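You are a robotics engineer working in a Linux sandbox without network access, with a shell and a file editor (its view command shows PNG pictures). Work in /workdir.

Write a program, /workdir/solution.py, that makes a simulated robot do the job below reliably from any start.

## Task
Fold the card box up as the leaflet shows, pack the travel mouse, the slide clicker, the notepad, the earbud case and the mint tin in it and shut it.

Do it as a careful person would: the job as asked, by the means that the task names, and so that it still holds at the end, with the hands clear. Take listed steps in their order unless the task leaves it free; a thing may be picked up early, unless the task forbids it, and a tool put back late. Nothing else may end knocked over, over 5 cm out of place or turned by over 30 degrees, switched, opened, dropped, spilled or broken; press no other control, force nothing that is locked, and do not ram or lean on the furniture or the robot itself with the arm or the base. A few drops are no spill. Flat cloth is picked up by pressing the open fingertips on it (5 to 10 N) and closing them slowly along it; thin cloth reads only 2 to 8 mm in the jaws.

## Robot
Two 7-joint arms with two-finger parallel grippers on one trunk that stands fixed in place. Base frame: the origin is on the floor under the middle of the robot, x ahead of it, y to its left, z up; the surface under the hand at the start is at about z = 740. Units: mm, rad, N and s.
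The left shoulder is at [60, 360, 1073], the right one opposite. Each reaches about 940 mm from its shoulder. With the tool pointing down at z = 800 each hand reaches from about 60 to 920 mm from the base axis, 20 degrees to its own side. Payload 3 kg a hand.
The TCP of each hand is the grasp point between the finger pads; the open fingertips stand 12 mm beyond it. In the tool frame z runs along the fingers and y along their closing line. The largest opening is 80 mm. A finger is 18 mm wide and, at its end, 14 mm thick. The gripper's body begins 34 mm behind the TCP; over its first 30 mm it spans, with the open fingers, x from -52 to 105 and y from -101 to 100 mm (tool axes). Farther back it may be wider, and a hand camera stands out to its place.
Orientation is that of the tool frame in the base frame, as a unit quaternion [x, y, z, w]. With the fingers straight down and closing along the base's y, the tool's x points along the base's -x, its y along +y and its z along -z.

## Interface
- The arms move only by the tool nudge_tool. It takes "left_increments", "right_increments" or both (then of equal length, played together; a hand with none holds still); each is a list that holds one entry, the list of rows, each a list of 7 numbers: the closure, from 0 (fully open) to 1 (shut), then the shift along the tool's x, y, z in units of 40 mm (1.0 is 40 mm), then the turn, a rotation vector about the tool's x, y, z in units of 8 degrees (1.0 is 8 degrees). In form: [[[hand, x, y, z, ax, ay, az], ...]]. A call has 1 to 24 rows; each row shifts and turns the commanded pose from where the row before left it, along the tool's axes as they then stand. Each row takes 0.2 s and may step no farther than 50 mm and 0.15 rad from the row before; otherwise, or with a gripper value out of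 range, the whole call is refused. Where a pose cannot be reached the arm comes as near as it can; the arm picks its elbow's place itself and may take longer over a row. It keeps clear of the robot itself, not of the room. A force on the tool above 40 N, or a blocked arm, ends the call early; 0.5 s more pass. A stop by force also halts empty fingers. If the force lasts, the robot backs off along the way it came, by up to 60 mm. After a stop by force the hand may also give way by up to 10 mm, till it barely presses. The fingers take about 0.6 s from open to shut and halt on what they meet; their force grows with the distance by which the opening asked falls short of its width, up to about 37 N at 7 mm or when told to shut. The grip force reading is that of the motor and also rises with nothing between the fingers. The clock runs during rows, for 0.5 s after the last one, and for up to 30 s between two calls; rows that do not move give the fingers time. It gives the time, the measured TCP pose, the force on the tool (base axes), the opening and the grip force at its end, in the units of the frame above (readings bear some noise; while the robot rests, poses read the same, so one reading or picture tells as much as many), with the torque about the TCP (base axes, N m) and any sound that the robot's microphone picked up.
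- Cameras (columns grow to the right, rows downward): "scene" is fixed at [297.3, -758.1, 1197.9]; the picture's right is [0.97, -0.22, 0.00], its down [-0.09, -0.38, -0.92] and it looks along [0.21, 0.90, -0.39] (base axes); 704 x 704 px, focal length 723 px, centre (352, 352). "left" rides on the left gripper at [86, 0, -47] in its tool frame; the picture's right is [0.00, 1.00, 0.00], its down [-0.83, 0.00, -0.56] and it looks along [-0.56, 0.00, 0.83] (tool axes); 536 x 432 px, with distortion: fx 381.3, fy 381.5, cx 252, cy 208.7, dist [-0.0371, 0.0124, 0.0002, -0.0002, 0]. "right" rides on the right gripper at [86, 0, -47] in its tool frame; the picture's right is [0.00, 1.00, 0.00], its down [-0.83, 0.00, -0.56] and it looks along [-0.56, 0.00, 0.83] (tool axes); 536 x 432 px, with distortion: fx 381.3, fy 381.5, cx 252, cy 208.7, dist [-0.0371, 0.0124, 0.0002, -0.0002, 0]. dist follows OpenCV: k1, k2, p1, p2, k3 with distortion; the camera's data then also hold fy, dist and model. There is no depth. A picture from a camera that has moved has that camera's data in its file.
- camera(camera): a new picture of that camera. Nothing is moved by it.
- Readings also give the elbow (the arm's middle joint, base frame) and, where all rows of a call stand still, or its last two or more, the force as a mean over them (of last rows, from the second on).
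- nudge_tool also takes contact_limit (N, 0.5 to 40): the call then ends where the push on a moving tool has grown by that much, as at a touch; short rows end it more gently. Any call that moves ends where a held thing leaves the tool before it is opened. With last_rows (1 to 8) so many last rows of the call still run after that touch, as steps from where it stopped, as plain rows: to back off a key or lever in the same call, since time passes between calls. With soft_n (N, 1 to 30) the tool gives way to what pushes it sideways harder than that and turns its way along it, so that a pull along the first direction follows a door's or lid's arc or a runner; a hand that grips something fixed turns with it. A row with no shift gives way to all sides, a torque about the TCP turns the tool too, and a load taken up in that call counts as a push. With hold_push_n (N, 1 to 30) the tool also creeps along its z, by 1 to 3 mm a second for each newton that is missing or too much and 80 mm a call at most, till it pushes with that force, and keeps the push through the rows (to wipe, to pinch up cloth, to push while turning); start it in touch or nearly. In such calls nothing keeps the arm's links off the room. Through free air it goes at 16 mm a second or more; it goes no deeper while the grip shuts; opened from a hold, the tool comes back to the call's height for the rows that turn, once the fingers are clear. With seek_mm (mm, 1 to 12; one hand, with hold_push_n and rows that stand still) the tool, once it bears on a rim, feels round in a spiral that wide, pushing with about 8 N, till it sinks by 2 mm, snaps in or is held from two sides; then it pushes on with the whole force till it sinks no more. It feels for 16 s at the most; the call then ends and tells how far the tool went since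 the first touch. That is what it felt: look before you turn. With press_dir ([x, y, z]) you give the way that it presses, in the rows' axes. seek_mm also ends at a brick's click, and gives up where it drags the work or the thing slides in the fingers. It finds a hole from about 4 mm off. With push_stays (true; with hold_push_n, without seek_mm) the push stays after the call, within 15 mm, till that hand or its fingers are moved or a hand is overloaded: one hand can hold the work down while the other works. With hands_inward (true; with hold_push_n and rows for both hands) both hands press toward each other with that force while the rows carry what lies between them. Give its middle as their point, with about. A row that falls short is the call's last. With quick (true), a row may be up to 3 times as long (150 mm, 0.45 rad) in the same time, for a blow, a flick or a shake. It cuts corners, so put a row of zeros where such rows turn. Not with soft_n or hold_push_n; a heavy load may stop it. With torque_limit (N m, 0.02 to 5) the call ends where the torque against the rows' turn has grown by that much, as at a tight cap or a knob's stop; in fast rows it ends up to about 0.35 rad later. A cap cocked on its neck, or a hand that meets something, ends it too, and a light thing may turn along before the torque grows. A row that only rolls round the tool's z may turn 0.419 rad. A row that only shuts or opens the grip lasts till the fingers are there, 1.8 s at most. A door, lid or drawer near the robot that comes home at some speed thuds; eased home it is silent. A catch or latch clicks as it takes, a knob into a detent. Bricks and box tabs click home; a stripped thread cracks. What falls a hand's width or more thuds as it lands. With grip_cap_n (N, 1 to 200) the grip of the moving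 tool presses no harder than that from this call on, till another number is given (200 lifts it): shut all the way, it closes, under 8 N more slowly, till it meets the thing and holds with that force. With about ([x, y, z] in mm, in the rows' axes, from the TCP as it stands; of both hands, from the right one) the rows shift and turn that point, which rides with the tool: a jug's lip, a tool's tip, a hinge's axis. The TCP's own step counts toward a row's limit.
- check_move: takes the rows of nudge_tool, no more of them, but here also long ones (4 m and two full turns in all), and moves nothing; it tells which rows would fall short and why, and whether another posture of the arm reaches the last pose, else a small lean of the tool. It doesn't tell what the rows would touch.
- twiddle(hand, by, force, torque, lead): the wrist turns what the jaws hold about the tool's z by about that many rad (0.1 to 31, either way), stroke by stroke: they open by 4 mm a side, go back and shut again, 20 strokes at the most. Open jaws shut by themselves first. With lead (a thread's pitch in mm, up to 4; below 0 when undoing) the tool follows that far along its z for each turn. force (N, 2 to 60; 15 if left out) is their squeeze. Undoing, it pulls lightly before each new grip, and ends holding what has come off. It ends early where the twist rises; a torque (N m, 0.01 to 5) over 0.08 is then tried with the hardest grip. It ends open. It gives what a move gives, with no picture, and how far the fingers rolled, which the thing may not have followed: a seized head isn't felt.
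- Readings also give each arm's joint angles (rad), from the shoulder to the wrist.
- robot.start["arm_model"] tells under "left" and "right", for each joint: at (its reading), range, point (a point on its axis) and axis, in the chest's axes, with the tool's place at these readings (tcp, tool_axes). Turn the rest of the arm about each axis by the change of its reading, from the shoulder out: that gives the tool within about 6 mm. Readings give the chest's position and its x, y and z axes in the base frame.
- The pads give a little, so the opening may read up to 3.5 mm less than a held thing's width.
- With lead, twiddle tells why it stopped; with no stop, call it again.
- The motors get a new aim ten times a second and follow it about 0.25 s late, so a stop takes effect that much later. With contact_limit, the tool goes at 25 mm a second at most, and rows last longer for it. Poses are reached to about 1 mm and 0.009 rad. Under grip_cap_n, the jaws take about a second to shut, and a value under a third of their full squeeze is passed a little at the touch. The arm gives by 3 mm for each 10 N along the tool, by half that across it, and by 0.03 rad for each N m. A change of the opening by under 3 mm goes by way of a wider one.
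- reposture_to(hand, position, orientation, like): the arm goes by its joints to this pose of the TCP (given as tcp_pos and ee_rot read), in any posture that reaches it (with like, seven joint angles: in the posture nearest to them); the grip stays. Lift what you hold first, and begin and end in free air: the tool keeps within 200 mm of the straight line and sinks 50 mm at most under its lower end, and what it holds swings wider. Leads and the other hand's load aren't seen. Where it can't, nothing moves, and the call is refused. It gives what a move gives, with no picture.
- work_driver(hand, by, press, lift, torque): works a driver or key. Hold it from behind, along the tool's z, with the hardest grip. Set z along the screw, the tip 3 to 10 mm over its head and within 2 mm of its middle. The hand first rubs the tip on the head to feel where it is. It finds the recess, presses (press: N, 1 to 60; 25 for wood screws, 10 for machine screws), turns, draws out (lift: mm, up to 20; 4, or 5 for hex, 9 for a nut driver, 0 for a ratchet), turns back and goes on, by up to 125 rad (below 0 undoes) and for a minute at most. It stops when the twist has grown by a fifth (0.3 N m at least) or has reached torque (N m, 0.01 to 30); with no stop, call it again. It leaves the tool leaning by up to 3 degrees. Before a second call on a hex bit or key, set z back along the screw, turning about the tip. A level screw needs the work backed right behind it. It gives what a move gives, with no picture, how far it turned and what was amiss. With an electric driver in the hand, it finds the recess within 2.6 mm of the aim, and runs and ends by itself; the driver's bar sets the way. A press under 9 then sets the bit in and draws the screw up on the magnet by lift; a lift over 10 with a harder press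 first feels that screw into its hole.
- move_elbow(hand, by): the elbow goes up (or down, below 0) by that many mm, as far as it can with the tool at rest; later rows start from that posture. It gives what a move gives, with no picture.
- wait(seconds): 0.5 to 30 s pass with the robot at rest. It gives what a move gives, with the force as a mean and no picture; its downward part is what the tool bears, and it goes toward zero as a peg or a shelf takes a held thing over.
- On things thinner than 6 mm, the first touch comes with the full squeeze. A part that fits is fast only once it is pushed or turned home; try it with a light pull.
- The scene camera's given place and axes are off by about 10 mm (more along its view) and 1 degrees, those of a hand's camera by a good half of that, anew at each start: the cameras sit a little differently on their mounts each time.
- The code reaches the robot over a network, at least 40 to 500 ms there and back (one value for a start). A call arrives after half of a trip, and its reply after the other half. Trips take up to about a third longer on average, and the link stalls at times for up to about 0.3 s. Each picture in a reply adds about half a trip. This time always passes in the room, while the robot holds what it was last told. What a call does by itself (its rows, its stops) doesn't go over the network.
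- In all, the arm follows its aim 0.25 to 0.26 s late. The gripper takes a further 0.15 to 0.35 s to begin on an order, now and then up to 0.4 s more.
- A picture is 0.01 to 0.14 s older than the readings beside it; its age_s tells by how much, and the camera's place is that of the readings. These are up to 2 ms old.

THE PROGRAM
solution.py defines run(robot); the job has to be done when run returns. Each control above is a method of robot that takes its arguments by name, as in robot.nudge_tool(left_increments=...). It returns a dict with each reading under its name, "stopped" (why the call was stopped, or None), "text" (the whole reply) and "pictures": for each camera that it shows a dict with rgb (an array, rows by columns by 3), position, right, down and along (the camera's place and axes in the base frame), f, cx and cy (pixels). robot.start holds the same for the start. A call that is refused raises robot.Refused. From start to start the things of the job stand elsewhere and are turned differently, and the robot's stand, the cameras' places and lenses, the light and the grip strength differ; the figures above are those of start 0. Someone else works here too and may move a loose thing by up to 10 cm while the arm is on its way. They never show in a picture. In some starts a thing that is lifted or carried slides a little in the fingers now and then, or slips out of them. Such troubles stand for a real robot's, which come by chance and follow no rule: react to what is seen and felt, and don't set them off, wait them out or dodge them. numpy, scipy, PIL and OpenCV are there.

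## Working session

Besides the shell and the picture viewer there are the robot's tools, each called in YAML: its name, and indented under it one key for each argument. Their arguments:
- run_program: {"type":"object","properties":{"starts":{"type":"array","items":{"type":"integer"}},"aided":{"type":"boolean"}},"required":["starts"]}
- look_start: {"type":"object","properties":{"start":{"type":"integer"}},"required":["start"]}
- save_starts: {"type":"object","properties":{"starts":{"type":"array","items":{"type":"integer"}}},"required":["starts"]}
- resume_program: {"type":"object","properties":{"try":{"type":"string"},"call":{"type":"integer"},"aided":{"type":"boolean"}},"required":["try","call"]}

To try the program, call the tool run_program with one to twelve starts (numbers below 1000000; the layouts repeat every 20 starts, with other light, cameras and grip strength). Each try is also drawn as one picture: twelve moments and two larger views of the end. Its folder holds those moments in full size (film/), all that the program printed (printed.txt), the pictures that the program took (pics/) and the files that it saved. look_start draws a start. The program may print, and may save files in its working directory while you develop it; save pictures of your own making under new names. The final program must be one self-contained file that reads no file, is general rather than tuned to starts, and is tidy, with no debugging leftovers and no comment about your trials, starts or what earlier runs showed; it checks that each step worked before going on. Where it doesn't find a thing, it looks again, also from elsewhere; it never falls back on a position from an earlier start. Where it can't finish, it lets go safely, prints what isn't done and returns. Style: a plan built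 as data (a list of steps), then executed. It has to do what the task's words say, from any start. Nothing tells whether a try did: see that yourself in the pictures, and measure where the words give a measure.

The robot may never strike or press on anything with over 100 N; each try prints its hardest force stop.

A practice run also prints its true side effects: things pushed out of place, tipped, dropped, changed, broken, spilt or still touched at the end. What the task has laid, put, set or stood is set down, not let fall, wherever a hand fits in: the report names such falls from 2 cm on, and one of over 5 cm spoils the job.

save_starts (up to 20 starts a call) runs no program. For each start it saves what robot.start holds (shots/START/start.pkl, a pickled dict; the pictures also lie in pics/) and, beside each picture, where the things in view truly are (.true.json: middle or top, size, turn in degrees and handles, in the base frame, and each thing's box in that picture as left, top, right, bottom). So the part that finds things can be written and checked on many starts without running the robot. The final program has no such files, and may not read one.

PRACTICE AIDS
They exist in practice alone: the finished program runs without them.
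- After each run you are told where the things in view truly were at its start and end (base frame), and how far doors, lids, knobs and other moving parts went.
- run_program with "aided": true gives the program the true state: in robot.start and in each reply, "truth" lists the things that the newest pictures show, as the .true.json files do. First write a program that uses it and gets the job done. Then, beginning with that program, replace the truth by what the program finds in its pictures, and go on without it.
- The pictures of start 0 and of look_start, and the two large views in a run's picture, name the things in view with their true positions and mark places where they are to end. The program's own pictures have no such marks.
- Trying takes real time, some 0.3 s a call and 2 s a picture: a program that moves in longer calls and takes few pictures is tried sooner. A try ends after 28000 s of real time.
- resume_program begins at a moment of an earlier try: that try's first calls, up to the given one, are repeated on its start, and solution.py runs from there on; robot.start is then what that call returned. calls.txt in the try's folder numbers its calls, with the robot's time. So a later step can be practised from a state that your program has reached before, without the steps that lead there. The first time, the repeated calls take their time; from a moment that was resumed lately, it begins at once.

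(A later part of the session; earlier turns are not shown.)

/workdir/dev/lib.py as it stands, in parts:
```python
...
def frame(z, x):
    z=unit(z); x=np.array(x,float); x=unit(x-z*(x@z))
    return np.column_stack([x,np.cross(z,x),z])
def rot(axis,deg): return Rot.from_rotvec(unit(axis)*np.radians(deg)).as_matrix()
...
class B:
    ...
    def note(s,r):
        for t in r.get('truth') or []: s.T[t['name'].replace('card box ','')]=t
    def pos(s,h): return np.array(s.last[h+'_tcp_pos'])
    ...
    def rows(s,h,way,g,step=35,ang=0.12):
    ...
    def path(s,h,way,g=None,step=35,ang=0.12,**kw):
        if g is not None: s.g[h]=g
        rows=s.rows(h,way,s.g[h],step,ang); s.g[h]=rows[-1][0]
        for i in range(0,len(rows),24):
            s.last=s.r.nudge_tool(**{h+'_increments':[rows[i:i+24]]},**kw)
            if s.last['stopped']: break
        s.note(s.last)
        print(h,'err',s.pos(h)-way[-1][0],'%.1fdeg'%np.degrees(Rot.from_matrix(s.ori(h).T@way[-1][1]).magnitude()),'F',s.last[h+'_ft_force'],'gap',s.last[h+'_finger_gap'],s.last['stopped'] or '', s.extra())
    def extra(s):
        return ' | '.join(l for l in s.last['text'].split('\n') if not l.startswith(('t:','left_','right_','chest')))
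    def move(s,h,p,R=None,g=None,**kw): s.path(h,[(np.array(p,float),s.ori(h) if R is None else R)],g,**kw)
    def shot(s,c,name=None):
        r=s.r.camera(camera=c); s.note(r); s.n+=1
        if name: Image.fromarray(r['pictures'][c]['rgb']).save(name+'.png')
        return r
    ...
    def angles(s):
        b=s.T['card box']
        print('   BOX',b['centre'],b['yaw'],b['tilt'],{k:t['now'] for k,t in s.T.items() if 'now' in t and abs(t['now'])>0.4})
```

View /workdir/pics/g.png

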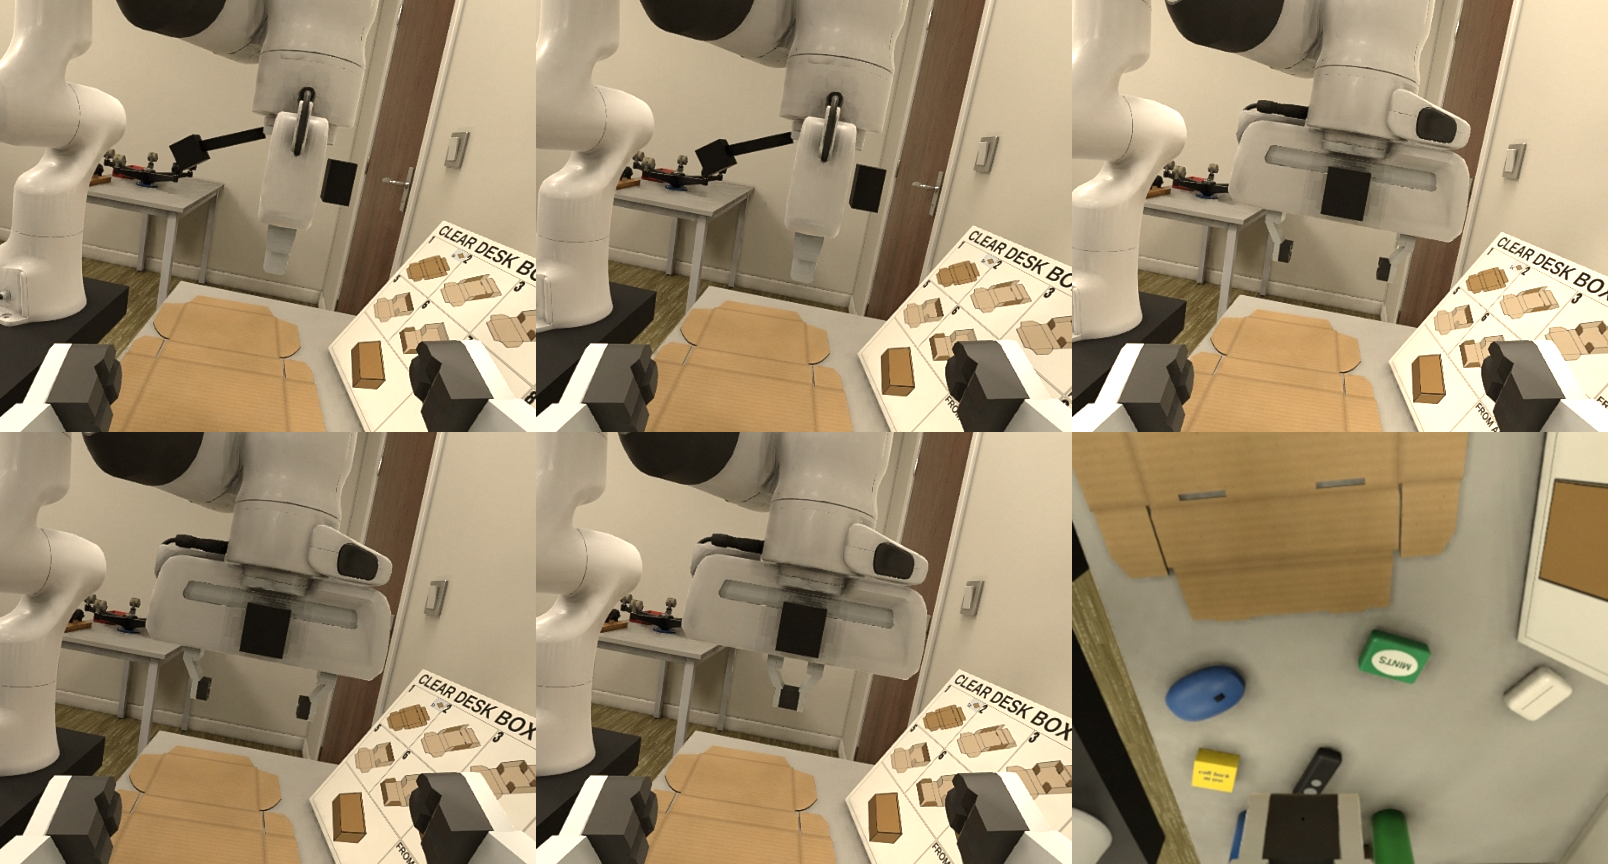

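View /workdir/runs/003_start0/film.png

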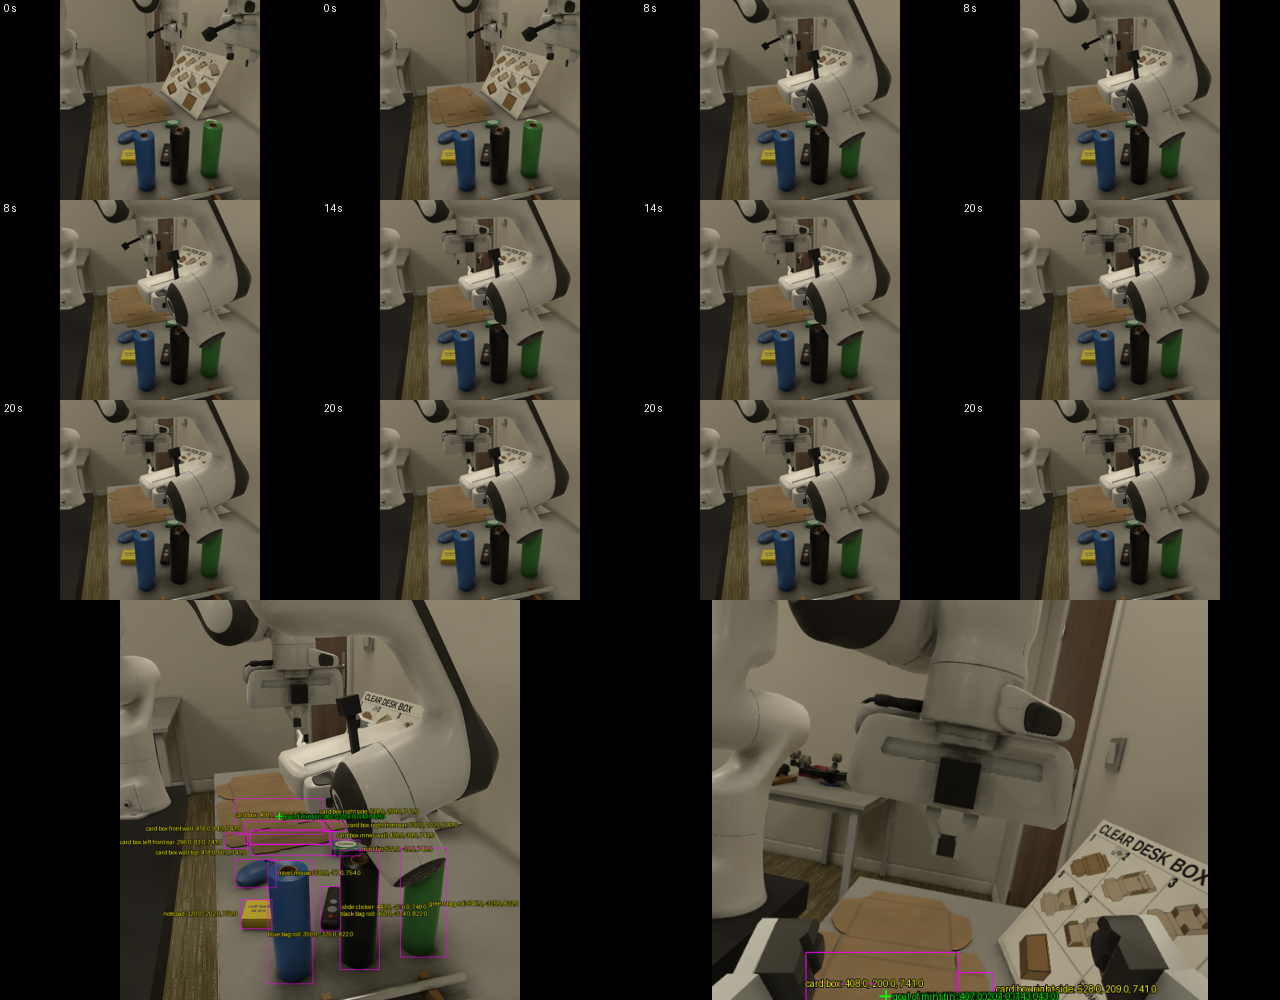

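```bash
cd /workdir; pip list 2>/dev/null | head -30; cat > dev/e.py <<'EOF'
def run(robot):
    b=B(robot)
    bx=b.T['card box']; Rb=rot([0,0,1],bx['yaw']); o=np.array([*bx['centre'][:2],740.])
    W=lambda X,Y,Z: o+Rb@np.array([X,Y,Z],float)
    RR=Rb@rot([1,0,0],12)@frame([0,0,-1],[0,-1,0])
    RL=Rb@rot([1,0,0],-12)@frame([0,0,-1],[0,1,0])
    b.move('left',W(-110,120,150),RL)
    b.move('right',W(30,-100,250),RR,g=1)
    b.move('right',W(30,-62,30),RR)
    b.move('right',W(30,-62,5),RR,contact_limit=4,step=5)
    print(b.pos('right'))
    b.last=robot.nudge_tool(right_increments=[[[1,0,0,0,0,0,0]]*5],hold_push_n=15,push_stays=True)
    print(b.last['text'])
    b.move('left',W(-112,55,30),RL)
    b.move('left',W(-112,55,5),RL,contact_limit=3,step=5)
    print(b.pos('left'))
    # tilt so that the inner finger is off the card
    RL=Rb@rot([0,1,0],-5)@Rb.T@RL
    b.move('left',W(-112,55,30),RL)
    b.move('left',W(-112,55,5),RL,contact_limit=3,step=5)
    print(b.pos('left'))
    z0=b.pos('left')[2]-740+0.5
    b.move('left',W(-112,55,z0),RL)
    b.move('left',W(-95,55,z0),RL,contact_limit=4,step=1)
    p=Rb.T@(b.pos('left')-o); print('touch',p)
    b.shot('scene','s0'); b.angles()
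    for k,a in enumerate((10,20,30,45,60,75,90)):
        r=np.radians(a)
        b.move('left',W(p[0]+48*(1-np.cos(r))+a/15,55,z0+44*np.sin(min(r,1.0))),RL,step=3)
        print('right F',b.last['right_ft_force'])
        b.shot('scene','s%d'%(k+1)); b.angles(); print(b.T.get('left side'))
    b.move('left',W(-125,55,z0+40),RL,step=5)
    b.shot('scene','s9'); b.angles()
    b.move('left',W(-125,55,150),RL)
    b.shot('left','l'); b.angles()
EOF
cat dev/lib.py dev/e.py > solution.py
```

```text
(no output)
```

run_program:
  starts: [5]
  aided: true

```text
start 5: the program ran to its end; ended at 56 s after 33 calls; force stops 0; side effects: desk box is still touched; picture: runs/004_start5/film.png
truly, at the start (base frame, mm): card box middle [403.0, 244.0, 741.0], turned 1.0 degrees; travel mouse middle [349.0, -58.0, 754.0], turned -131.0 degrees; card box inside top [403.0, 246.0, 743.0], turned 1.0 degrees; slide clicker middle [423.0, -198.0, 749.0], turned -30.0 degrees; notepad middle [573.0, -110.0, 750.0], turned 119.0 degrees; earbud case middle [481.0, -22.0, 751.0], turned -95.0 degrees; mint tin middle [587.0, -233.0, 749.0], turned -98.0 degrees; green bag roll middle [545.0, -325.0, 822.0], turned -90.0 degrees; card box right side middle [524.0, 246.0, 741.0], turned to 0.0 degrees (shut 90.0, open 0.0); box leaflet middle [723.0, 274.0, 873.0], turned -94.0 degrees; card box right back ear middle [522.0, 352.0, 741.0], turned to 0.0 degrees (shut 90.0, open 0.0); card box right front ear middle [526.0, 139.0, 741.0], turned to -0.0 degrees (shut 90.0, open 0.0); black bag roll middle [450.0, -325.0, 822.0], turned -90.0 degrees; card box back wall middle [401.0, 351.0, 741.0], turned to -0.0 degrees (shut 90.0, open 0.0); card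 box front wall middle [405.0, 138.0, 741.0], turned to -0.0 degrees (shut 90.0, open 0.0); card box wall top middle [405.0, 110.0, 741.0], turned to -0.0 degrees (shut 90.0, open 0.0)
truly, at the end (base frame, mm): card box middle [404.0, 247.0, 741.0], turned 1.0 degrees; travel mouse middle [349.0, -58.0, 754.0], turned -131.0 degrees; card box inside top [404.0, 249.0, 743.0], turned 1.0 degrees; slide clicker middle [423.0, -198.0, 749.0], turned -30.0 degrees; card box front wall middle [406.0, 141.0, 741.0], turned to 0.0 degrees (shut 90.0, open 0.0); card box wall top middle [406.0, 113.0, 742.0], turned to -0.0 degrees (shut 90.0, open 0.0); card box right front ear middle [527.0, 141.0, 742.0], turned to 0.0 degrees (shut 90.0, open 0.0); card box inner wall middle [407.0, 85.0, 742.0], turned to -0.0 degrees (shut 90.0, open 0.0); card box right side middle [525.0, 249.0, 741.0], turned to 0.0 degrees (shut 90.0, open 0.0); card box left front ear middle [285.0, 137.0, 742.0], turned to 0.0 degrees (shut 90.0, open 0.0); card box left side middle [283.0, 245.0, 742.0], turned to 0.0 degrees (shut 90.0, open 0.0); card box back wall middle [402.0, 353.0, 742.0], turned to 0.0 degrees (shut 90.0, open 0.0); card box left back ear middle [281.0, 350.0, 742.0], turned to -0.0 degrees (shut 90.0, open 0.0); card box right back ear middle [523.0, 355.0, 742.0], turned to 0.0 degrees (shut 90.0, open 0.0); card box left lid wing middle [290.0, 455.0, 742.0], turned to 0.0 degrees (shut 90.0, open 0.0); card box lid middle [401.0, 454.0, 742.0], turned to -0.0 degrees (shut 90.0, open 0.0)
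truly, parts that move: card box right side turns from 90 (shut) to 0 (open) degrees: 0 at the start, 0 to 0 on the way, 0 at the end; card box right back ear turns from 90 (shut) to 0 (open) degrees: 0 at the start, 0 to 0 on the way, 0 at the end; card box right front ear turns from 90 (shut) to 0 (open) degrees: -0 at the start, -0 to -0 on the way, 0 at the end; card box back wall turns from 90 (shut) to 0 (open) degrees: -0 at the start, -0 to -0 on the way, 0 at the end; card box front wall turns from 90 (shut) to 0 (open) degrees: -0 at the start, -0 to -0 on the way, 0 at the end; card box wall top turns from 90 (shut) to 0 (open) degrees: -0 at the start, -0 to -0 on the way, -0 at the end; card box left back ear turns from 90 (shut) to 0 (open) degrees: 0 at the start, 0 to 0 on the way, -0 at the end; card box left lid wing turns from 90 (shut) to 0 (open) degrees: 0 at the start, 0 to 0 on the way, 0 at the end
shut_open': [90.0, 0.0]}
left err [ 1.7 -0.2 -2.3] 0.5deg F [-0.8, -0.5, -0.3] gap 80.0  left joints allow a turn about the tool's z of: [1.222, -4.363]
right F [-0.9, -3.4, 13.8]
   BOX [404.0, 247.0, 741.0] 1.0 0 {}
{'name': 'card box left side', 'centre': [283.0, 245.0, 742.0], 'moves': 'turns', 'axis': [-0.02, 1.0, 0.0], 'pivot': [308.0, 245.0, 741.0], 'now': 0.0, 'shut_open': [90.0, 0.0]}
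left err [-0.6  0.2 -0.1] 0.2deg F [0.7, 0.3, -0.8] gap 80.0  left joints allow a turn about the tool's z of: [1.222, -4.363]
right F [0.0, -1.9, 14.1]
   BOX [404.0, 247.0, 741.0] 1.0 0 {}
{'name': 'card box left side', 'centre': [283.0, 245.0, 742.0], 'moves': 'turns', 'axis': [-0.02, 1.0, 0.0], 'pivot': [308.0, 245.0, 741.0], 'now': 0.0, 'shut_open': [90.0, 0.0]}
left err [ 0.1 -0.3 -0.3] 0.3deg F [0.1, -0.4, 0.5] gap 80.0  left joints allow a turn about the tool's z of: [1.222, -4.363]
right F [-1.1, -3.4, 13.7]
   BOX [404.0, 247.0, 741.0] 1.0 0 {}
{'name': 'card box left side', 'centre': [283.0, 245.0, 742.0], 'moves': 'turns', 'axis': [-0.02, 1.0, 0.0], 'pivot': [308.0, 245.0, 741.0], 'now': 0.0, 'shut_open': [90.0, 0.0]}
left err [ 0.8 -0.3 -0.1] 0.4deg F [1.1, -0.1, 0.9] gap 80.0  left joints allow a turn about the tool's z of: [1.222, -4.363]
right F [-2.5, -1.9, 16.0]
   BOX [404.0, 247.0, 741.0] 1.0 0 {}
{'name': 'card box left side', 'centre': [283.0, 245.0, 742.0], 'moves': 'turns', 'axis': [-0.02, 1.0, 0.0], 'pivot': [308.0, 245.0, 741.0], 'now': 0.0, 'shut_open': [90.0, 0.0]}
left err [-0.5 -0.  -0.1] 0.2deg F [-0.7, -0.8, -0.4] gap 80.0  left joints allow a turn about the tool's z of: [1.222, -4.363]
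right F [-1.4, -1.9, 15.0]
   BOX [404.0, 247.0, 741.0] 1.0 0 {}
{'name': 'card box left side', 'centre': [283.0, 245.0, 742.0], 'moves': 'turns', 'axis': [-0.02, 1.0, 0.0], 'pivot': [308.0, 245.0, 741.0], 'now': 0.0, 'shut_open': [90.0, 0.0]}
left err [55.9  1.4 -0.2] 0.5deg F [0.5, -0.8, 0.5] gap 80.0  left hand out of reach, approached as far as the arm can: row 11 (row 11: joint 4 at its end (1 is at the shoulder); short by 4.0 mm and 0.0 rad) | left joints allow a turn about the tool's z of: [1.222, -4.363]
   BOX [404.0, 247.0, 741.0] 1.0 0 {}
left err [55.8  1.3 15.5] 0.5deg F [0.1, 0.7, 0.2] gap 80.0  left hand out of reach, approached as far as the arm can: row 1 (row 1: joint 4 at its end (1 is at the shoulder); short by 29.0 mm and 0.0 rad) | left joints allow a turn about the tool's z of: [1.222, -4.363]
   BOX [404.0, 247.0, 741.0] 1.0 0 {}
```

```bash
cd /workdir; cat runs/004*/printed.txt | cut -c1-330
```

```text
left err [ 26.6 -10.2   9.7] 9.5deg F [0.4, 0.1, 0.7] gap 80.0  left hand out of reach, approached as far as the arm can: row 13 (row 13: joint 2, 4 at its end (1 is at the shoulder); short by 11.0 mm and 0.052 rad) | left joints allow a turn about the tool's z of: [1.222, -4.363]
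right err [-1.1  0.7 -1. ] 0.1deg F [0.0, -0.2, 0.5] gap 0.0  right joints allow a turn about the tool's z of: [2.793, -3.491]
right err [ 1.4 -1.   1.4] 0.2deg F [-0.5, -0.5, -0.4] gap 0.0  right joints allow a turn about the tool's z of: [2.094, -3.665]
right err [ 0.7 -0.2 11.8] 0.2deg F [-0.9, 1.0, 0.2] gap 0.0 stopped in row 5 (right hand): the force on the tool changed by as much as was asked; the commanded pose now lies on the row's line, as far along as the tool got right joints allow a turn about the tool's z of: [2.269, -3.665] | stopped in row 5 (right hand): the force
[434.8 182.3 756.8]
t: 14.1
left_tcp_pos: [317.2, 351.6, 899.9]
left_ee_rot: [0.636, 0.766, -0.068, 0.067]
left_ft_force: [-0.3, -0.9, 1.1]
left_mean force: [0.11, -0.1, 0.27]
left_wrist_torque: [0.04, 0.0, -0.02]
left_finger_gap: 80.0
left_grip_force: 0.1
left_joint angles: [-1.126, -1.721, 1.4, 3.033, 1.536, 1.89, -2.375]
left_elbow: [-1.2, 41.6, 1039.9]
right_tcp_pos: [435.8, 184.0, 756.6]
right_ee_rot: [0.708, -0.698, -0.075, -0.076]
right_ft_force: [-1.2, -3.1, 14.2]
right_mean force: [-1.36, -3.8, 13.06]
right_still pressing with: 15
right_wrist_torque: [-0.12, 0.03, -0.01]
right_finger_gap: 0.0
right_grip_force: 26.4
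right_joint angles: [0.658, 0.81, 0.29, 1.852, -0.201, 0.347, -0.557]
right_elbow: [268.9, -168.2, 1235.6]
right joints allow a turn about the tool's z of: [2.269, -3.665]
chest position: [-0.3, -0.2, 1073.1]
chest axes: [[1.0, 0.0, 0.0002], [0.0, 1.0, 0.0002], [-0.0002, -0.0002, 1.0]]
left err [ 27.1  53.  126.1] 9.1deg F [-0.2, -0.2, -0.8] gap 80.0  left hand out of reach, approached as far as the arm can: row 1 (row 1: joint 2, 4 at its end (1 is at the shoulder); short by 25.0 mm and 0.035 rad) | left joints allow a turn about the tool's z of: [1.222, -4.363]
left err [ 28.5  47.4 133.2] 8.3deg F [-0.1, -0.1, 0.2] gap 80.0  left hand out of reach, approached as far as the arm can: row 3 (row 3: joint 4 at its end (1 is at the shoulder); short by 6.0 mm and 0.0 rad) | left joints allow a turn about the tool's z of: [1.222, -4.363]
[318.6 344.4 878.2]
left err [ 28.6  45.6 105.1] 10.1deg F [-0.6, 0.0, 0.9] gap 80.0  left hand out of reach, approached as far as the arm can: row 1 (row 1: joint 4 at its end (1 is at the shoulder); short by 27.0 mm and 0.035 rad) | left joints allow a turn about the tool's z of: [1.222, -4.363]
left err [ 28.9  42.3 120.1] 9.7deg F [0.3, -0.6, 0.9] gap 80.0  left hand out of reach, approached as far as the arm can: row 2 (row 2: joint 4 at its end (1 is at the shoulder); short by 5.0 mm and 0.0 rad) | left joints allow a turn about the tool's z of: [1.222, -4.363]
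[319.  339.3 865.1]
left err [29.3 40.7 -0.4] 9.7deg F [0.1, 0.5, -0.2] gap 80.0  left hand out of reach, approached as far as the arm can: row 1 (row 1: joint 4 at its end (1 is at the shoulder); short by 24.0 mm and 0.087 rad) | left joints allow a turn about the tool's z of: [1.222, -4.363]
left err [18.6  9.8 -1.4] 3.5deg F [-0.6, -0.1, -0.6] gap 80.0  left joints allow a turn about the tool's z of: [1.222, -4.363]
touch [-76.2  64.4 124.2]
   BOX [404.0, 247.0, 741.0] 1.0 0 {}
left err [ 4.3  3.6 -3.4] 1.8deg F [0.4, 1.1, -0.2] gap 80.0  left joints allow a turn about the tool's z of: [1.222, -4.363]
right F [-1.7, -3.3, 14.7]
   BOX [404.0, 247.0, 741.0] 1.0 0 {}
{'name': 'card box left side', 'centre': [283.0, 245.0, 742.0], 'moves': 'turns', 'axis': [-0.02, 1.0, 0.0], 'pivot': [308.0, 245.0, 741.0], 'now': 0.0, 'shut_open': [90.0, 0.0]}
left err [  1.4   3.6 -10.8] 1.8deg F [0.9, -0.4, -0.9] gap 80.0  left hand out of reach, approached as far as the arm can: row 1 (row 1: joint 4 at its end (1 is at the shoulder); short by 3.0 mm and 0.017 rad) | left joints allow a turn about the tool's z of: [1.222, -4.363]
right F [-0.1, -3.7, 13.7]
   BOX [404.0, 247.0, 741.0] 1.0 0 {}
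{'name': 'card box left side', 'centre': [283.0, 245.0, 742.0], 'moves': 'turns', 'axis': [-0.02, 1.0, 0.0], 'pivot': [308.0, 245.0, 741.0], 'now': 0.0, 'shut_open': [90.0, 0.0]}
left err [ 1.7 -0.2 -2.3] 0.5deg F [-0.8, -0.5, -0.3] gap 80.0  left joints allow a turn about the tool's z of: [1.222, -4.363]
right F [-0.9, -3.4, 13.8]
   BOX [404.0, 247.0, 741.0] 1.0 0 {}
{'name': 'card box left side', 'centre': [283.0, 245.0, 742.0], 'moves': 'turns', 'axis': [-0.02, 1.0, 0.0], 'pivot': [308.0, 245.0, 741.0], 'now': 0.0, 'shut_open': [90.0, 0.0]}
left err [-0.6  0.2 -0.1] 0.2deg F [0.7, 0.3, -0.8] gap 80.0  left joints allow a turn about the tool's z of: [1.222, -4.363]
right F [0.0, -1.9, 14.1]
   BOX [404.0, 247.0, 741.0] 1.0 0 {}
{'name': 'card box left side', 'centre': [283.0, 245.0, 742.0], 'moves': 'turns', 'axis': [-0.02, 1.0, 0.0], 'pivot': [308.0, 245.0, 741.0], 'now': 0.0, 'shut_open': [90.0, 0.0]}
left err [ 0.1 -0.3 -0.3] 0.3deg F [0.1, -0.4, 0.5] gap 80.0  left joints allow a turn about the tool's z of: [1.222, -4.363]
right F [-1.1, -3.4, 13.7]
   BOX [404.0, 247.0, 741.0] 1.0 0 {}
{'name': 'card box left side', 'centre': [283.0, 245.0, 742.0], 'moves': 'turns', 'axis': [-0.02, 1.0, 0.0], 'pivot': [308.0, 245.0, 741.0], 'now': 0.0, 'shut_open': [90.0, 0.0]}
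left err [ 0.8 -0.3 -0.1] 0.4deg F [1.1, -0.1, 0.9] gap 80.0  left joints allow a turn about the tool's z of: [1.222, -4.363]
right F [-2.5, -1.9, 16.0]
   BOX [404.0, 247.0, 741.0] 1.0 0 {}
{'name': 'card box left side', 'centre': [283.0, 245.0, 742.0], 'moves': 'turns', 'axis': [-0.02, 1.0, 0.0], 'pivot': [308.0, 245.0, 741.0], 'now': 0.0, 'shut_open': [90.0, 0.0]}
left err [-0.5 -0.  -0.1] 0.2deg F [-0.7, -0.8, -0.4] gap 80.0  left joints allow a turn about the tool's z of: [1.222, -4.363]
right F [-1.4, -1.9, 15.0]
   BOX [404.0, 247.0, 741.0] 1.0 0 {}
{'name': 'card box left side', 'centre': [283.0, 245.0, 742.0], 'moves': 'turns', 'axis': [-0.02, 1.0, 0.0], 'pivot': [308.0, 245.0, 741.0], 'now': 0.0, 'shut_open': [90.0, 0.0]}
left err [55.9  1.4 -0.2] 0.5deg F [0.5, -0.8, 0.5] gap 80.0  left hand out of reach, approached as far as the arm can: row 11 (row 11: joint 4 at its end (1 is at the shoulder); short by 4.0 mm and 0.0 rad) | left joints allow a turn about the tool's z of: [1.222, -4.363]
   BOX [404.0, 247.0, 741.0] 1.0 0 {}
left err [55.8  1.3 15.5] 0.5deg F [0.1, 0.7, 0.2] gap 80.0  left hand out of reach, approached as far as the arm can: row 1 (row 1: joint 4 at its end (1 is at the shoulder); short by 29.0 mm and 0.0 rad) | left joints allow a turn about the tool's z of: [1.222, -4.363]
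   BOX [404.0, 247.0, 741.0] 1.0 0 {}
```

```bash
cd /workdir; python3 - <<'EOF'
s=open('dev/lib.py').read()
s=s.replace("s.last['stopped'] or '', s.extra())","(s.last['stopped'] or '')[:70], s.extra())")
s=s.replace("if not l.startswith(('t:','left_','right_','chest')))","if not l.startswith(('t:','left_','right_','chest','stopped in')) and 'joints allow' not in l)[:160]")
open('dev/lib.py','w').write(s)
s=open('dev/e.py').read()
s=s.replace("; print(b.T.get('left side'))","").replace("    print(b.last['text'])\n","").replace("b.shot('scene','s%d'%(k+1))","b.shot('left')")
open('dev/e.py','w').write(s)
EOF
cat dev/lib.py dev/e.py > solution.py
```

```text
(no output)
```

run_program:
  starts: [10]
  aided: true

```text
start 10: the program ran to its end; ended at 44 s after 30 calls; force stops 0; side effects: desk box is still touched; picture: runs/005_start10/film.png
truly, at the start (base frame, mm): card box middle [549.0, 168.0, 741.0], turned 8.0 degrees; travel mouse middle [509.0, -123.0, 754.0], turned 71.0 degrees; card box inside top [548.0, 170.0, 743.0], turned 8.0 degrees; slide clicker middle [582.0, -250.0, 749.0], turned 136.0 degrees; notepad middle [680.0, -200.0, 750.0], turned -14.0 degrees; earbud case middle [647.0, -71.0, 751.0], turned 41.0 degrees; mint tin middle [770.0, -204.0, 749.0], turned 34.0 degrees; blue bag roll middle [505.0, -375.0, 822.0], turned -90.0 degrees; black bag roll middle [600.0, -375.0, 822.0], turned -90.0 degrees; green bag roll middle [695.0, -375.0, 822.0], turned -90.0 degrees; rod middle [600.0, -463.0, 760.0], turned -90.0 degrees; card box right side middle [668.0, 185.0, 741.0], turned to 0.0 degrees (shut 90.0, open 0.0); card box back wall middle [533.0, 273.0, 741.0], turned to -0.0 degrees (shut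 90.0, open 0.0); card box front wall middle [564.0, 63.0, 741.0], turned to -0.0 degrees (shut 90.0, open 0.0); card box right back ear middle [653.0, 290.0, 741.0], turned to 0.0 degrees (shut 90.0, open 0.0); card box right front ear middle [684.0, 79.0, 741.0], turned to -0.0 degrees (shut 90.0, open 0.0)
truly, at the end (base frame, mm): card box middle [551.0, 171.0, 741.0], turned 8.0 degrees; travel mouse middle [509.0, -123.0, 754.0], turned 71.0 degrees; card box inside top [551.0, 172.0, 743.0], turned 8.0 degrees; slide clicker middle [582.0, -250.0, 749.0], turned 136.0 degrees; notepad middle [680.0, -200.0, 750.0], turned -14.0 degrees; card box front wall middle [566.0, 65.0, 742.0], turned to 0.1 degrees (shut 90.0, open 0.0); card box wall top middle [570.0, 38.0, 742.0], turned to -0.0 degrees (shut 90.0, open 0.0); card box right front ear middle [686.0, 81.0, 742.0], turned to 0.1 degrees (shut 90.0, open 0.0); card box inner wall middle [573.0, 11.0, 742.0], turned to -0.0 degrees (shut 90.0, open 0.0); card box right side middle [671.0, 188.0, 741.0], turned to 0.0 degrees (shut 90.0, open 0.0); card box left side middle [431.0, 154.0, 742.0], turned to 1.2 degrees (shut 90.0, open 0.0); card box left back ear middle [417.0, 259.0, 742.0], turned to 0.0 degrees (shut 90.0, open 0.0); card box left front ear middle [446.0, 48.0, 742.0], turned to 0.0 degrees (shut 90.0, open 0.0); card box back wall middle [536.0, 276.0, 741.0], turned to 0.0 degrees (shut 90.0, open 0.0); card box right back ear middle [656.0, 292.0, 742.0], turned to 0.0 degrees (shut 90.0, open 0.0); card box left lid wing middle [412.0, 364.0, 742.0], turned to 0.0 degrees (shut 90.0, open 0.0)
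truly, parts that move: card box right side turns from 90 (shut) to 0 (open) degrees: 0 at the start, 0 to 0 on the way, 0 at the end; card box back wall turns from 90 (shut) to 0 (open) degrees: -0 at the start, -0 to -0 on the way, 0 at the end; card box front wall turns from 90 (shut) to 0 (open) degrees: -0 at the start, -0 to 0.1 on the way, 0.1 at the end; card box right back ear turns from 90 (shut) to 0 (open) degrees: 0 at the start, 0 to 0 on the way, 0 at the end; card box right front ear turns from 90 (shut) to 0 (open) degrees: -0 at the start, -0 to 0.1 on the way, 0.1 at the end; card box left back ear turns from 90 (shut) to 0 (open) degrees: 0 at the start, 0 to 0 on the way, 0 at the end; card box left lid wing turns from 90 (shut) to 0 (open) degrees: 0 at the start, 0 to 0 on the way, 0 at the end; card box left side turns from 90 (shut) to 0 (open) degrees: 0 at the start, 0 to 1.3 on the way, 1.2 at the end
left err [ 0.  -0.1  1.2] 0.2deg F [0.0, 0.9, -0.1] gap 80.2  
right err [-0.2 -1.1 -1.7] 0.2deg F [-0.4, -0.1, 0.3] gap 0.0  
right err [1.  0.5 0.9] 0.1deg F [-0.2, 0.0, -0.8] gap 0.0  
right err [-0.3  0.9 11.7] 0.1deg F [-0.5, 0.3, 0.7] gap 0.0 stopped in row 5 (right hand): the force on the tool changed by as muc 
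[587.  111.7 756.7]
left err [1.2 0.4 1. ] 0.3deg F [-0.6, -0.3, -0.1] gap 80.2  
left err [-0.5 -0.3 11.7] 0.2deg F [-1.7, 0.1, 1.5] gap 80.1 stopped in row 5 (left hand): the force on the tool changed by as much 
[429.9 206.6 756.7]
left err [ 0.3 -0.3 -0.5] 0.5deg F [0.0, 0.0, 0.4] gap 80.2  
left err [-0.4 -0.6  8.5] 0.4deg F [-0.2, 0.6, 0.5] gap 80.2 stopped in row 5 (left hand): the force on the tool changed by as much 
[430.  206.3 753.5]
left err [ 0.9  0.4 -0.3] 0.3deg F [0.2, 0.1, 0.9] gap 80.2  
left err [-10.3  -1.6  -0.1] 0.3deg F [0.0, 0.0, 0.6] gap 80.2 stopped in row 10 (left hand): the force on the tool changed by as muc 
touch [-105.4   54.8   13.9]
   BOX [550.0, 170.0, 741.0] 8.0 0 {}
left err [0.3 0.5 0.2] 0.3deg F [0.5, -0.9, 0.2] gap 80.2  
right F [-1.2, -2.1, 13.7]
   BOX [551.0, 171.0, 741.0] 8.0 0 {'left side': 1.3}
left err [-0.1  0.7 -0.3] 0.4deg F [0.8, 0.4, 0.8] gap 80.2  
right F [-2.4, -3.0, 16.2]
   BOX [551.0, 171.0, 741.0] 8.0 0 {'left side': 1.3}
left err [-0.1 -0.7 -0.2] 0.4deg F [-0.5, 0.2, -0.2] gap 80.2  
right F [-1.6, -0.9, 15.9]
   BOX [551.0, 171.0, 741.0] 8.0 0 {'left side': 1.3}
left err [0.5 0.2 0.3] 0.4deg F [-0.4, -0.6, 0.0] gap 80.2  
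right F [-1.7, -2.8, 15.6]
   BOX [551.0, 171.0, 741.0] 8.0 0 {'left side': 1.3}
left err [-0.3 -0.1  0.4] 0.3deg F [-0.3, -0.4, 0.0] gap 80.2  
right F [-1.8, -1.8, 15.4]
   BOX [551.0, 171.0, 741.0] 8.0 0 {'left side': 1.3}
left err [ 0.2  0.5 -0.9] 0.4deg F [-0.1, -1.0, 0.0] gap 80.2  
right F [-2.3, -1.9, 15.9]
   BOX [551.0, 171.0, 741.0] 8.0 0 {'left side': 1.3}
left err [-0.2 -0.2  0.8] 0.4deg F [-0.3, 0.3, 0.3] gap 80.2  
right F [-1.8, -0.1, 15.3]
   BOX [551.0, 171.0, 741.0] 8.0 0 {'left side': 1.2}
left err [-0.8  1.2 -0.3] 0.4deg F [0.1, -0.1, 0.1] gap 80.2  
   BOX [551.0, 171.0, 741.0] 8.0 0 {'left side': 1.2}
left err [ 0.5 -1.6 -1. ] 0.3deg F [0.1, -1.0, 0.3] gap 80.2  
   BOX [551.0, 171.0, 741.0] 8.0 0 {'left side': 1.2}
```

```bash
cd /workdir; cat runs/005*/printed.txt | cut -c1-230 | head -22
```

```text
left err [ 0.  -0.1  1.2] 0.2deg F [0.0, 0.9, -0.1] gap 80.2  
right err [-0.2 -1.1 -1.7] 0.2deg F [-0.4, -0.1, 0.3] gap 0.0  
right err [1.  0.5 0.9] 0.1deg F [-0.2, 0.0, -0.8] gap 0.0  
right err [-0.3  0.9 11.7] 0.1deg F [-0.5, 0.3, 0.7] gap 0.0 stopped in row 5 (right hand): the force on the tool changed by as muc 
[587.  111.7 756.7]
left err [1.2 0.4 1. ] 0.3deg F [-0.6, -0.3, -0.1] gap 80.2  
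left err [-0.5 -0.3 11.7] 0.2deg F [-1.7, 0.1, 1.5] gap 80.1 stopped in row 5 (left hand): the force on the tool changed by as much 
[429.9 206.6 756.7]
left err [ 0.3 -0.3 -0.5] 0.5deg F [0.0, 0.0, 0.4] gap 80.2  
left err [-0.4 -0.6  8.5] 0.4deg F [-0.2, 0.6, 0.5] gap 80.2 stopped in row 5 (left hand): the force on the tool changed by as much 
[430.  206.3 753.5]
left err [ 0.9  0.4 -0.3] 0.3deg F [0.2, 0.1, 0.9] gap 80.2  
left err [-10.3  -1.6  -0.1] 0.3deg F [0.0, 0.0, 0.6] gap 80.2 stopped in row 10 (left hand): the force on the tool changed by as muc 
touch [-105.4   54.8   13.9]
   BOX [550.0, 170.0, 741.0] 8.0 0 {}
left err [0.3 0.5 0.2] 0.3deg F [0.5, -0.9, 0.2] gap 80.2  
right F [-1.2, -2.1, 13.7]
   BOX [551.0, 171.0, 741.0] 8.0 0 {'left side': 1.3}
left err [-0.1  0.7 -0.3] 0.4deg F [0.8, 0.4, 0.8] gap 80.2  
right F [-2.4, -3.0, 16.2]
   BOX [551.0, 171.0, 741.0] 8.0 0 {'left side': 1.3}
left err [-0.1 -0.7 -0.2] 0.4deg F [-0.5, 0.2, -0.2] gap 80.2  
```

```bash
cd /workdir; cat > dev/e.py <<'EOF'
def run(robot):
    b=B(robot)
    bx=b.T['card box']; Rb=rot([0,0,1],bx['yaw']); o=np.array([*bx['centre'][:2],740.])
    W=lambda X,Y,Z: o+Rb@np.array([X,Y,Z],float)
    b.move('left',[520,420,1050])
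    h='right'
    R0=frame([0,0,-1],[0,-1,0])
    def Rt(th): return Rb@rot([0,1,0],th)@R0
    def st(): 
        b.angles(); print('      grip',b.last[h+'_grip_force'],'tq',b.last[h+'_wrist_torque'],'tcp',Rb.T@(b.pos(h)-o))
    b.move(h,W(-108,0,200),Rt(-1.5))
    b.move(h,W(-108,0,25),Rt(-1.5))
    b.shot(h)
    b.move(h,W(-108,0,5),Rt(-1.5),contact_limit=4,step=5); st()
    z0=b.pos(h)[2]-740
    b.move(h,W(-108,0,z0-5),Rt(-1.5),step=2); st()
    def still(g,n=3,**kw):
        b.g[h]=g
        b.last=robot.nudge_tool(**{h+'_increments':[[[g,0,0,0,0,0,0]]*n]},**kw); b.note(b.last)
        print('still',b.last[h+'_finger_gap'],b.last[h+'_ft_force'],b.extra()); st()
    still(1,8,grip_cap_n=8)
    g0=b.last[h+'_finger_gap']
    d=g0-48.5
    P=np.array([-108+g0/2+13,3.0]) # pivot X,Z
    cmd=[W(-108,0,z0-5),Rt(-1.5)]
    def go(p,R):
        Rc=cmd[1]; rv=Rot.from_matrix(Rc.T@R).as_rotvec(); rows=[]; n=3
        for i in range(n):
            rows.append([b.g[h],*(Rc.T@(p-cmd[0])/n/40),*(rv/n/np.radians(8))]); Rc=Rc@Rot.from_rotvec(rv/n).as_matrix()
        cmd[:]=[p,R]
        b.last=robot.nudge_tool(**{h+'_increments':[rows]}); b.note(b.last)
        print('go gap',b.last[h+'_finger_gap'],b.last[h+'_ft_force'],b.last['stopped'],b.extra()); st()
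    for ph in (10,20,30,40,50,60,68):
        r=np.radians(ph); ex=48.5*np.cos(r)+d+13; ez=48.5*np.sin(r)-3
        th=np.arctan2(ez,ex); L=np.hypot(ex,ez); g=L-13
        a=g/2+13
        X=P[0]-a*np.cos(th)+12*np.sin(th); Z=P[1]+a*np.sin(th)+12*np.cos(th)-5
        print(ph,'theta %.1f gap %.1f'%(np.degrees(th),g))
        go(W(X,0,Z),Rt(np.degrees(th)))
        if ph in (30,68): b.shot('scene'); b.shot(h); st()
    still(0,6); b.shot(h); st()
    robot.wait(seconds=5); b.shot('scene'); st()
EOF
cat dev/lib.py dev/e.py > solution.py
```

```text
(no output)
```

run_program:
  starts: [10]
  aided: true

```text
start 10: the program ran to its end; ended at 39 s after 22 calls; force stops 0; side effects: desk box is still touched; picture: runs/006_start10/film.png
truly, at the start (base frame, mm): card box middle [549.0, 168.0, 741.0], turned 8.0 degrees; travel mouse middle [509.0, -123.0, 754.0], turned 71.0 degrees; card box inside top [548.0, 170.0, 743.0], turned 8.0 degrees; slide clicker middle [582.0, -250.0, 749.0], turned 136.0 degrees; notepad middle [680.0, -200.0, 750.0], turned -14.0 degrees; earbud case middle [647.0, -71.0, 751.0], turned 41.0 degrees; mint tin middle [770.0, -204.0, 749.0], turned 34.0 degrees; blue bag roll middle [505.0, -375.0, 822.0], turned -90.0 degrees; black bag roll middle [600.0, -375.0, 822.0], turned -90.0 degrees; green bag roll middle [695.0, -375.0, 822.0], turned -90.0 degrees; rod middle [600.0, -463.0, 760.0], turned -90.0 degrees; card box right side middle [668.0, 185.0, 741.0], turned to 0.0 degrees (shut 90.0, open 0.0); card box back wall middle [533.0, 273.0, 741.0], turned to -0.0 degrees (shut 90.0, open 0.0); card box front wall middle [564.0, 63.0, 741.0], turned to -0.0 degrees (shut 90.0, open 0.0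); card box right back ear middle [653.0, 290.0, 741.0], turned to 0.0 degrees (shut 90.0, open 0.0); card box right front ear middle [684.0, 79.0, 741.0], turned to -0.0 degrees (shut 90.0, open 0.0)
truly, at the end (base frame, mm): card box middle [550.0, 171.0, 741.0], turned 9.0 degrees; travel mouse middle [509.0, -123.0, 754.0], turned 71.0 degrees; card box inside top [549.0, 173.0, 743.0], turned 9.0 degrees; slide clicker middle [582.0, -250.0, 749.0], turned 136.0 degrees; earbud case middle [647.0, -71.0, 751.0], turned 41.0 degrees; card box left side middle [430.0, 153.0, 742.0], turned to 0.6 degrees (shut 90.0, open 0.0); card box left back ear middle [414.0, 257.0, 742.0], turned to 0.5 degrees (shut 90.0, open 0.0); card box left front ear middle [446.0, 47.0, 742.0], turned to 0.5 degrees (shut 90.0, open 0.0); card box back wall middle [534.0, 276.0, 742.0], turned to 0.1 degrees (shut 90.0, open 0.0); card box front wall middle [566.0, 66.0, 742.0], turned to 0.4 degrees (shut 90.0, open 0.0); card box wall top middle [570.0, 39.0, 742.0], turned to -0.0 degrees (shut 90.0, open 0.0); card box inner wall middle [574.0, 11.0, 742.0], turned to -0.0 degrees (shut 90.0, open 0.0); card box right side middle [670.0, 189.0, 742.0], turned to 0.2 degrees (shut 90.0, open 0.0); card box left lid wing middle [409.0, 362.0, 742.0], turned to 0.0 degrees (shut 90.0, open 0.0); card box lid middle [519.0, 376.0, 742.0], turned to -0.2 degrees (shut 90.0, open 0.0); card box right back ear middle [653.0, 294.0, 742.0], turned to 0.3 degrees (shut 90.0, open 0.0)
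truly, parts that move: card box right side turns from 90 (shut) to 0 (open) degrees: 0 at the start, 0 to 0.2 on the way, 0.2 at the end; card box back wall turns from 90 (shut) to 0 (open) degrees: -0 at the start, -0 to 0.1 on the way, 0.1 at the end; card box front wall turns from 90 (shut) to 0 (open) degrees: -0 at the start, -0 to 0.4 on the way, 0.4 at the end; card box right back ear turns from 90 (shut) to 0 (open) degrees: 0 at the start, 0 to 0.3 on the way, 0.3 at the end; card box right front ear turns from 90 (shut) to 0 (open) degrees: -0 at the start, -0 to -0 on the way, -0 at the end; card box lid turns from 90 (shut) to 0 (open) degrees: 0 at the start, -0.2 to 0 on the way, -0.2 at the end; card box lid flap turns from 90 (shut) to 0 (open) degrees: 0 at the start, 0 to 0 on the way, 0 at the end; card box right lid wing turns from 90 (shut) to 0 (open) degrees: 0 at the start, 0 to 0 on the way, 0 at the end
 err [-0.2 -1.2 -0.6] 0.1deg F [-0.2, 0.1, 0.5] gap 79.9  
right err [-0.9  1.5 -1.4] 0.3deg F [0.3, -0.5, -0.8] gap 79.9  
right err [-0.2  1.   9.2] 0.2deg F [-1.2, -0.2, 1.4] gap 79.8 stopped in row 4 (right hand): the force on the tool changed by as muc 
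   BOX [549.0, 168.0, 741.0] 8.0 0 {}
      grip 0.1 tq [0.0, 0.01, 0.05] tcp [-108.     1.    14.2]
right err [0.6 0.5 4.5] 0.4deg F [-3.0, -2.6, 9.8] gap 79.6  
   BOX [550.0, 168.0, 741.0] 8.0 0 {}
      grip 0.0 tq [-0.04, -0.26, -0.13] tcp [-107.3    0.4   13.7]
still 76.0 [-2.0, -3.0, 9.8] 
   BOX [549.0, 168.0, 741.0] 8.0 0 {}
      grip 6.1 tq [0.02, -0.18, 0.04] tcp [-107.4    0.5   13.8]
10 theta 3.5 gap 75.4
go gap 75.4 [-2.3, -0.6, 7.6] None 
   BOX [550.0, 168.0, 741.0] 8.0 0 {'left side': 7.9}
      grip 9.9 tq [0.06, -0.51, 0.0] tcp [-105.8    0.3   17.3]
20 theta 9.0 gap 74.1
go gap 61.2 [1.5, 1.2, 5.8] None 
   BOX [547.0, 167.0, 741.0] 8.0 0 {}
      grip 0.4 tq [0.09, -0.3, 0.03] tcp [-102.6   -0.6   21. ]
30 theta 14.4 gap 72.2
go gap 40.5 [0.2, -1.0, 4.7] None 
   BOX [539.0, 166.0, 741.0] 8.0 0 {}
      grip 0.0 tq [0.05, -0.09, 0.04] tcp [-101.1   -0.6   23.2]
   BOX [536.0, 165.0, 741.0] 8.0 0 {}
      grip 0.0 tq [0.05, -0.09, 0.04] tcp [-101.1   -0.6   23.2]
40 theta 19.9 gap 69.6
go gap 10.4 [-0.1, 0.4, 0.0] None 
   BOX [535.0, 165.0, 741.0] 8.0 0 {}
      grip 0.1 tq [0.0, -0.01, 0.0] tcp [-97.6  -0.5  25.8]
50 theta 25.5 gap 66.4
go gap 0.2 [-0.4, 0.4, 0.8] None 
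   BOX [535.0, 165.0, 741.0] 8.0 0 {}
      grip 15.1 tq [0.03, 0.0, 0.0] tcp [-94.    0.1  29.2]
60 theta 31.1 gap 62.6
go gap 0.2 [-0.5, -0.2, -0.5] None 
   BOX [535.0, 165.0, 741.0] 8.0 0 {}
      grip 15.0 tq [0.02, -0.01, 0.02] tcp [-88.4  -0.4  31.6]
68 theta 35.6 gap 59.1
go gap 0.2 [-0.9, -0.1, 0.2] None 
   BOX [535.0, 165.0, 741.0] 8.0 0 {}
      grip 14.8 tq [0.01, 0.0, -0.02] tcp [-85.3  -0.3  32.9]
   BOX [535.0, 165.0, 741.0] 8.0 0 {}
      grip 14.8 tq [0.01, 0.0, -0.02] tcp [-85.3  -0.3  32.9]
still 77.8 [-6.9, 0.3, 18.0] 
   BOX [549.0, 171.0, 741.0] 9.0 0 {'left side': 0.6, 'left front ear': 0.5, 'left back ear': 0.5}
      grip 0.1 tq [0.13, -0.39, 0.02] tcp [-84.5   2.5  41.4]
   BOX [549.0, 171.0, 741.0] 9.0 0 {'left side': 0.6, 'left front ear': 0.5, 'left back ear': 0.5}
      grip 0.1 tq [0.13, -0.39, 0.02] tcp [-84.5   2.5  41.4]
   BOX [550.0, 171.0, 741.0] 9.0 0 {'left side': 0.6, 'left front ear': 0.5, 'left back ear': 0.5}
      grip 0.1 tq [0.13, -0.39, 0.02] tcp [-84.5   2.5  41.4]
```

```bash
cd /workdir; cat runs/006*/printed.txt | cut -c1-230 | head -16
```

```text
left err [-1.6 -1.  -0.4] 0.1deg F [-1.1, -0.6, -0.6] gap 80.2  
right err [-0.2 -1.2 -0.6] 0.1deg F [-0.2, 0.1, 0.5] gap 79.9  
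right err [-0.9  1.5 -1.4] 0.3deg F [0.3, -0.5, -0.8] gap 79.9  
right err [-0.2  1.   9.2] 0.2deg F [-1.2, -0.2, 1.4] gap 79.8 stopped in row 4 (right hand): the force on the tool changed by as muc 
   BOX [549.0, 168.0, 741.0] 8.0 0 {}
      grip 0.1 tq [0.0, 0.01, 0.05] tcp [-108.     1.    14.2]
right err [0.6 0.5 4.5] 0.4deg F [-3.0, -2.6, 9.8] gap 79.6  
   BOX [550.0, 168.0, 741.0] 8.0 0 {}
      grip 0.0 tq [-0.04, -0.26, -0.13] tcp [-107.3    0.4   13.7]
still 76.0 [-2.0, -3.0, 9.8] 
   BOX [549.0, 168.0, 741.0] 8.0 0 {}
      grip 6.1 tq [0.02, -0.18, 0.04] tcp [-107.4    0.5   13.8]
10 theta 3.5 gap 75.4
go gap 75.4 [-2.3, -0.6, 7.6] None 
   BOX [550.0, 168.0, 741.0] 8.0 0 {'left side': 7.9}
      grip 9.9 tq [0.06, -0.51, 0.0] tcp [-105.8    0.3   17.3]
```

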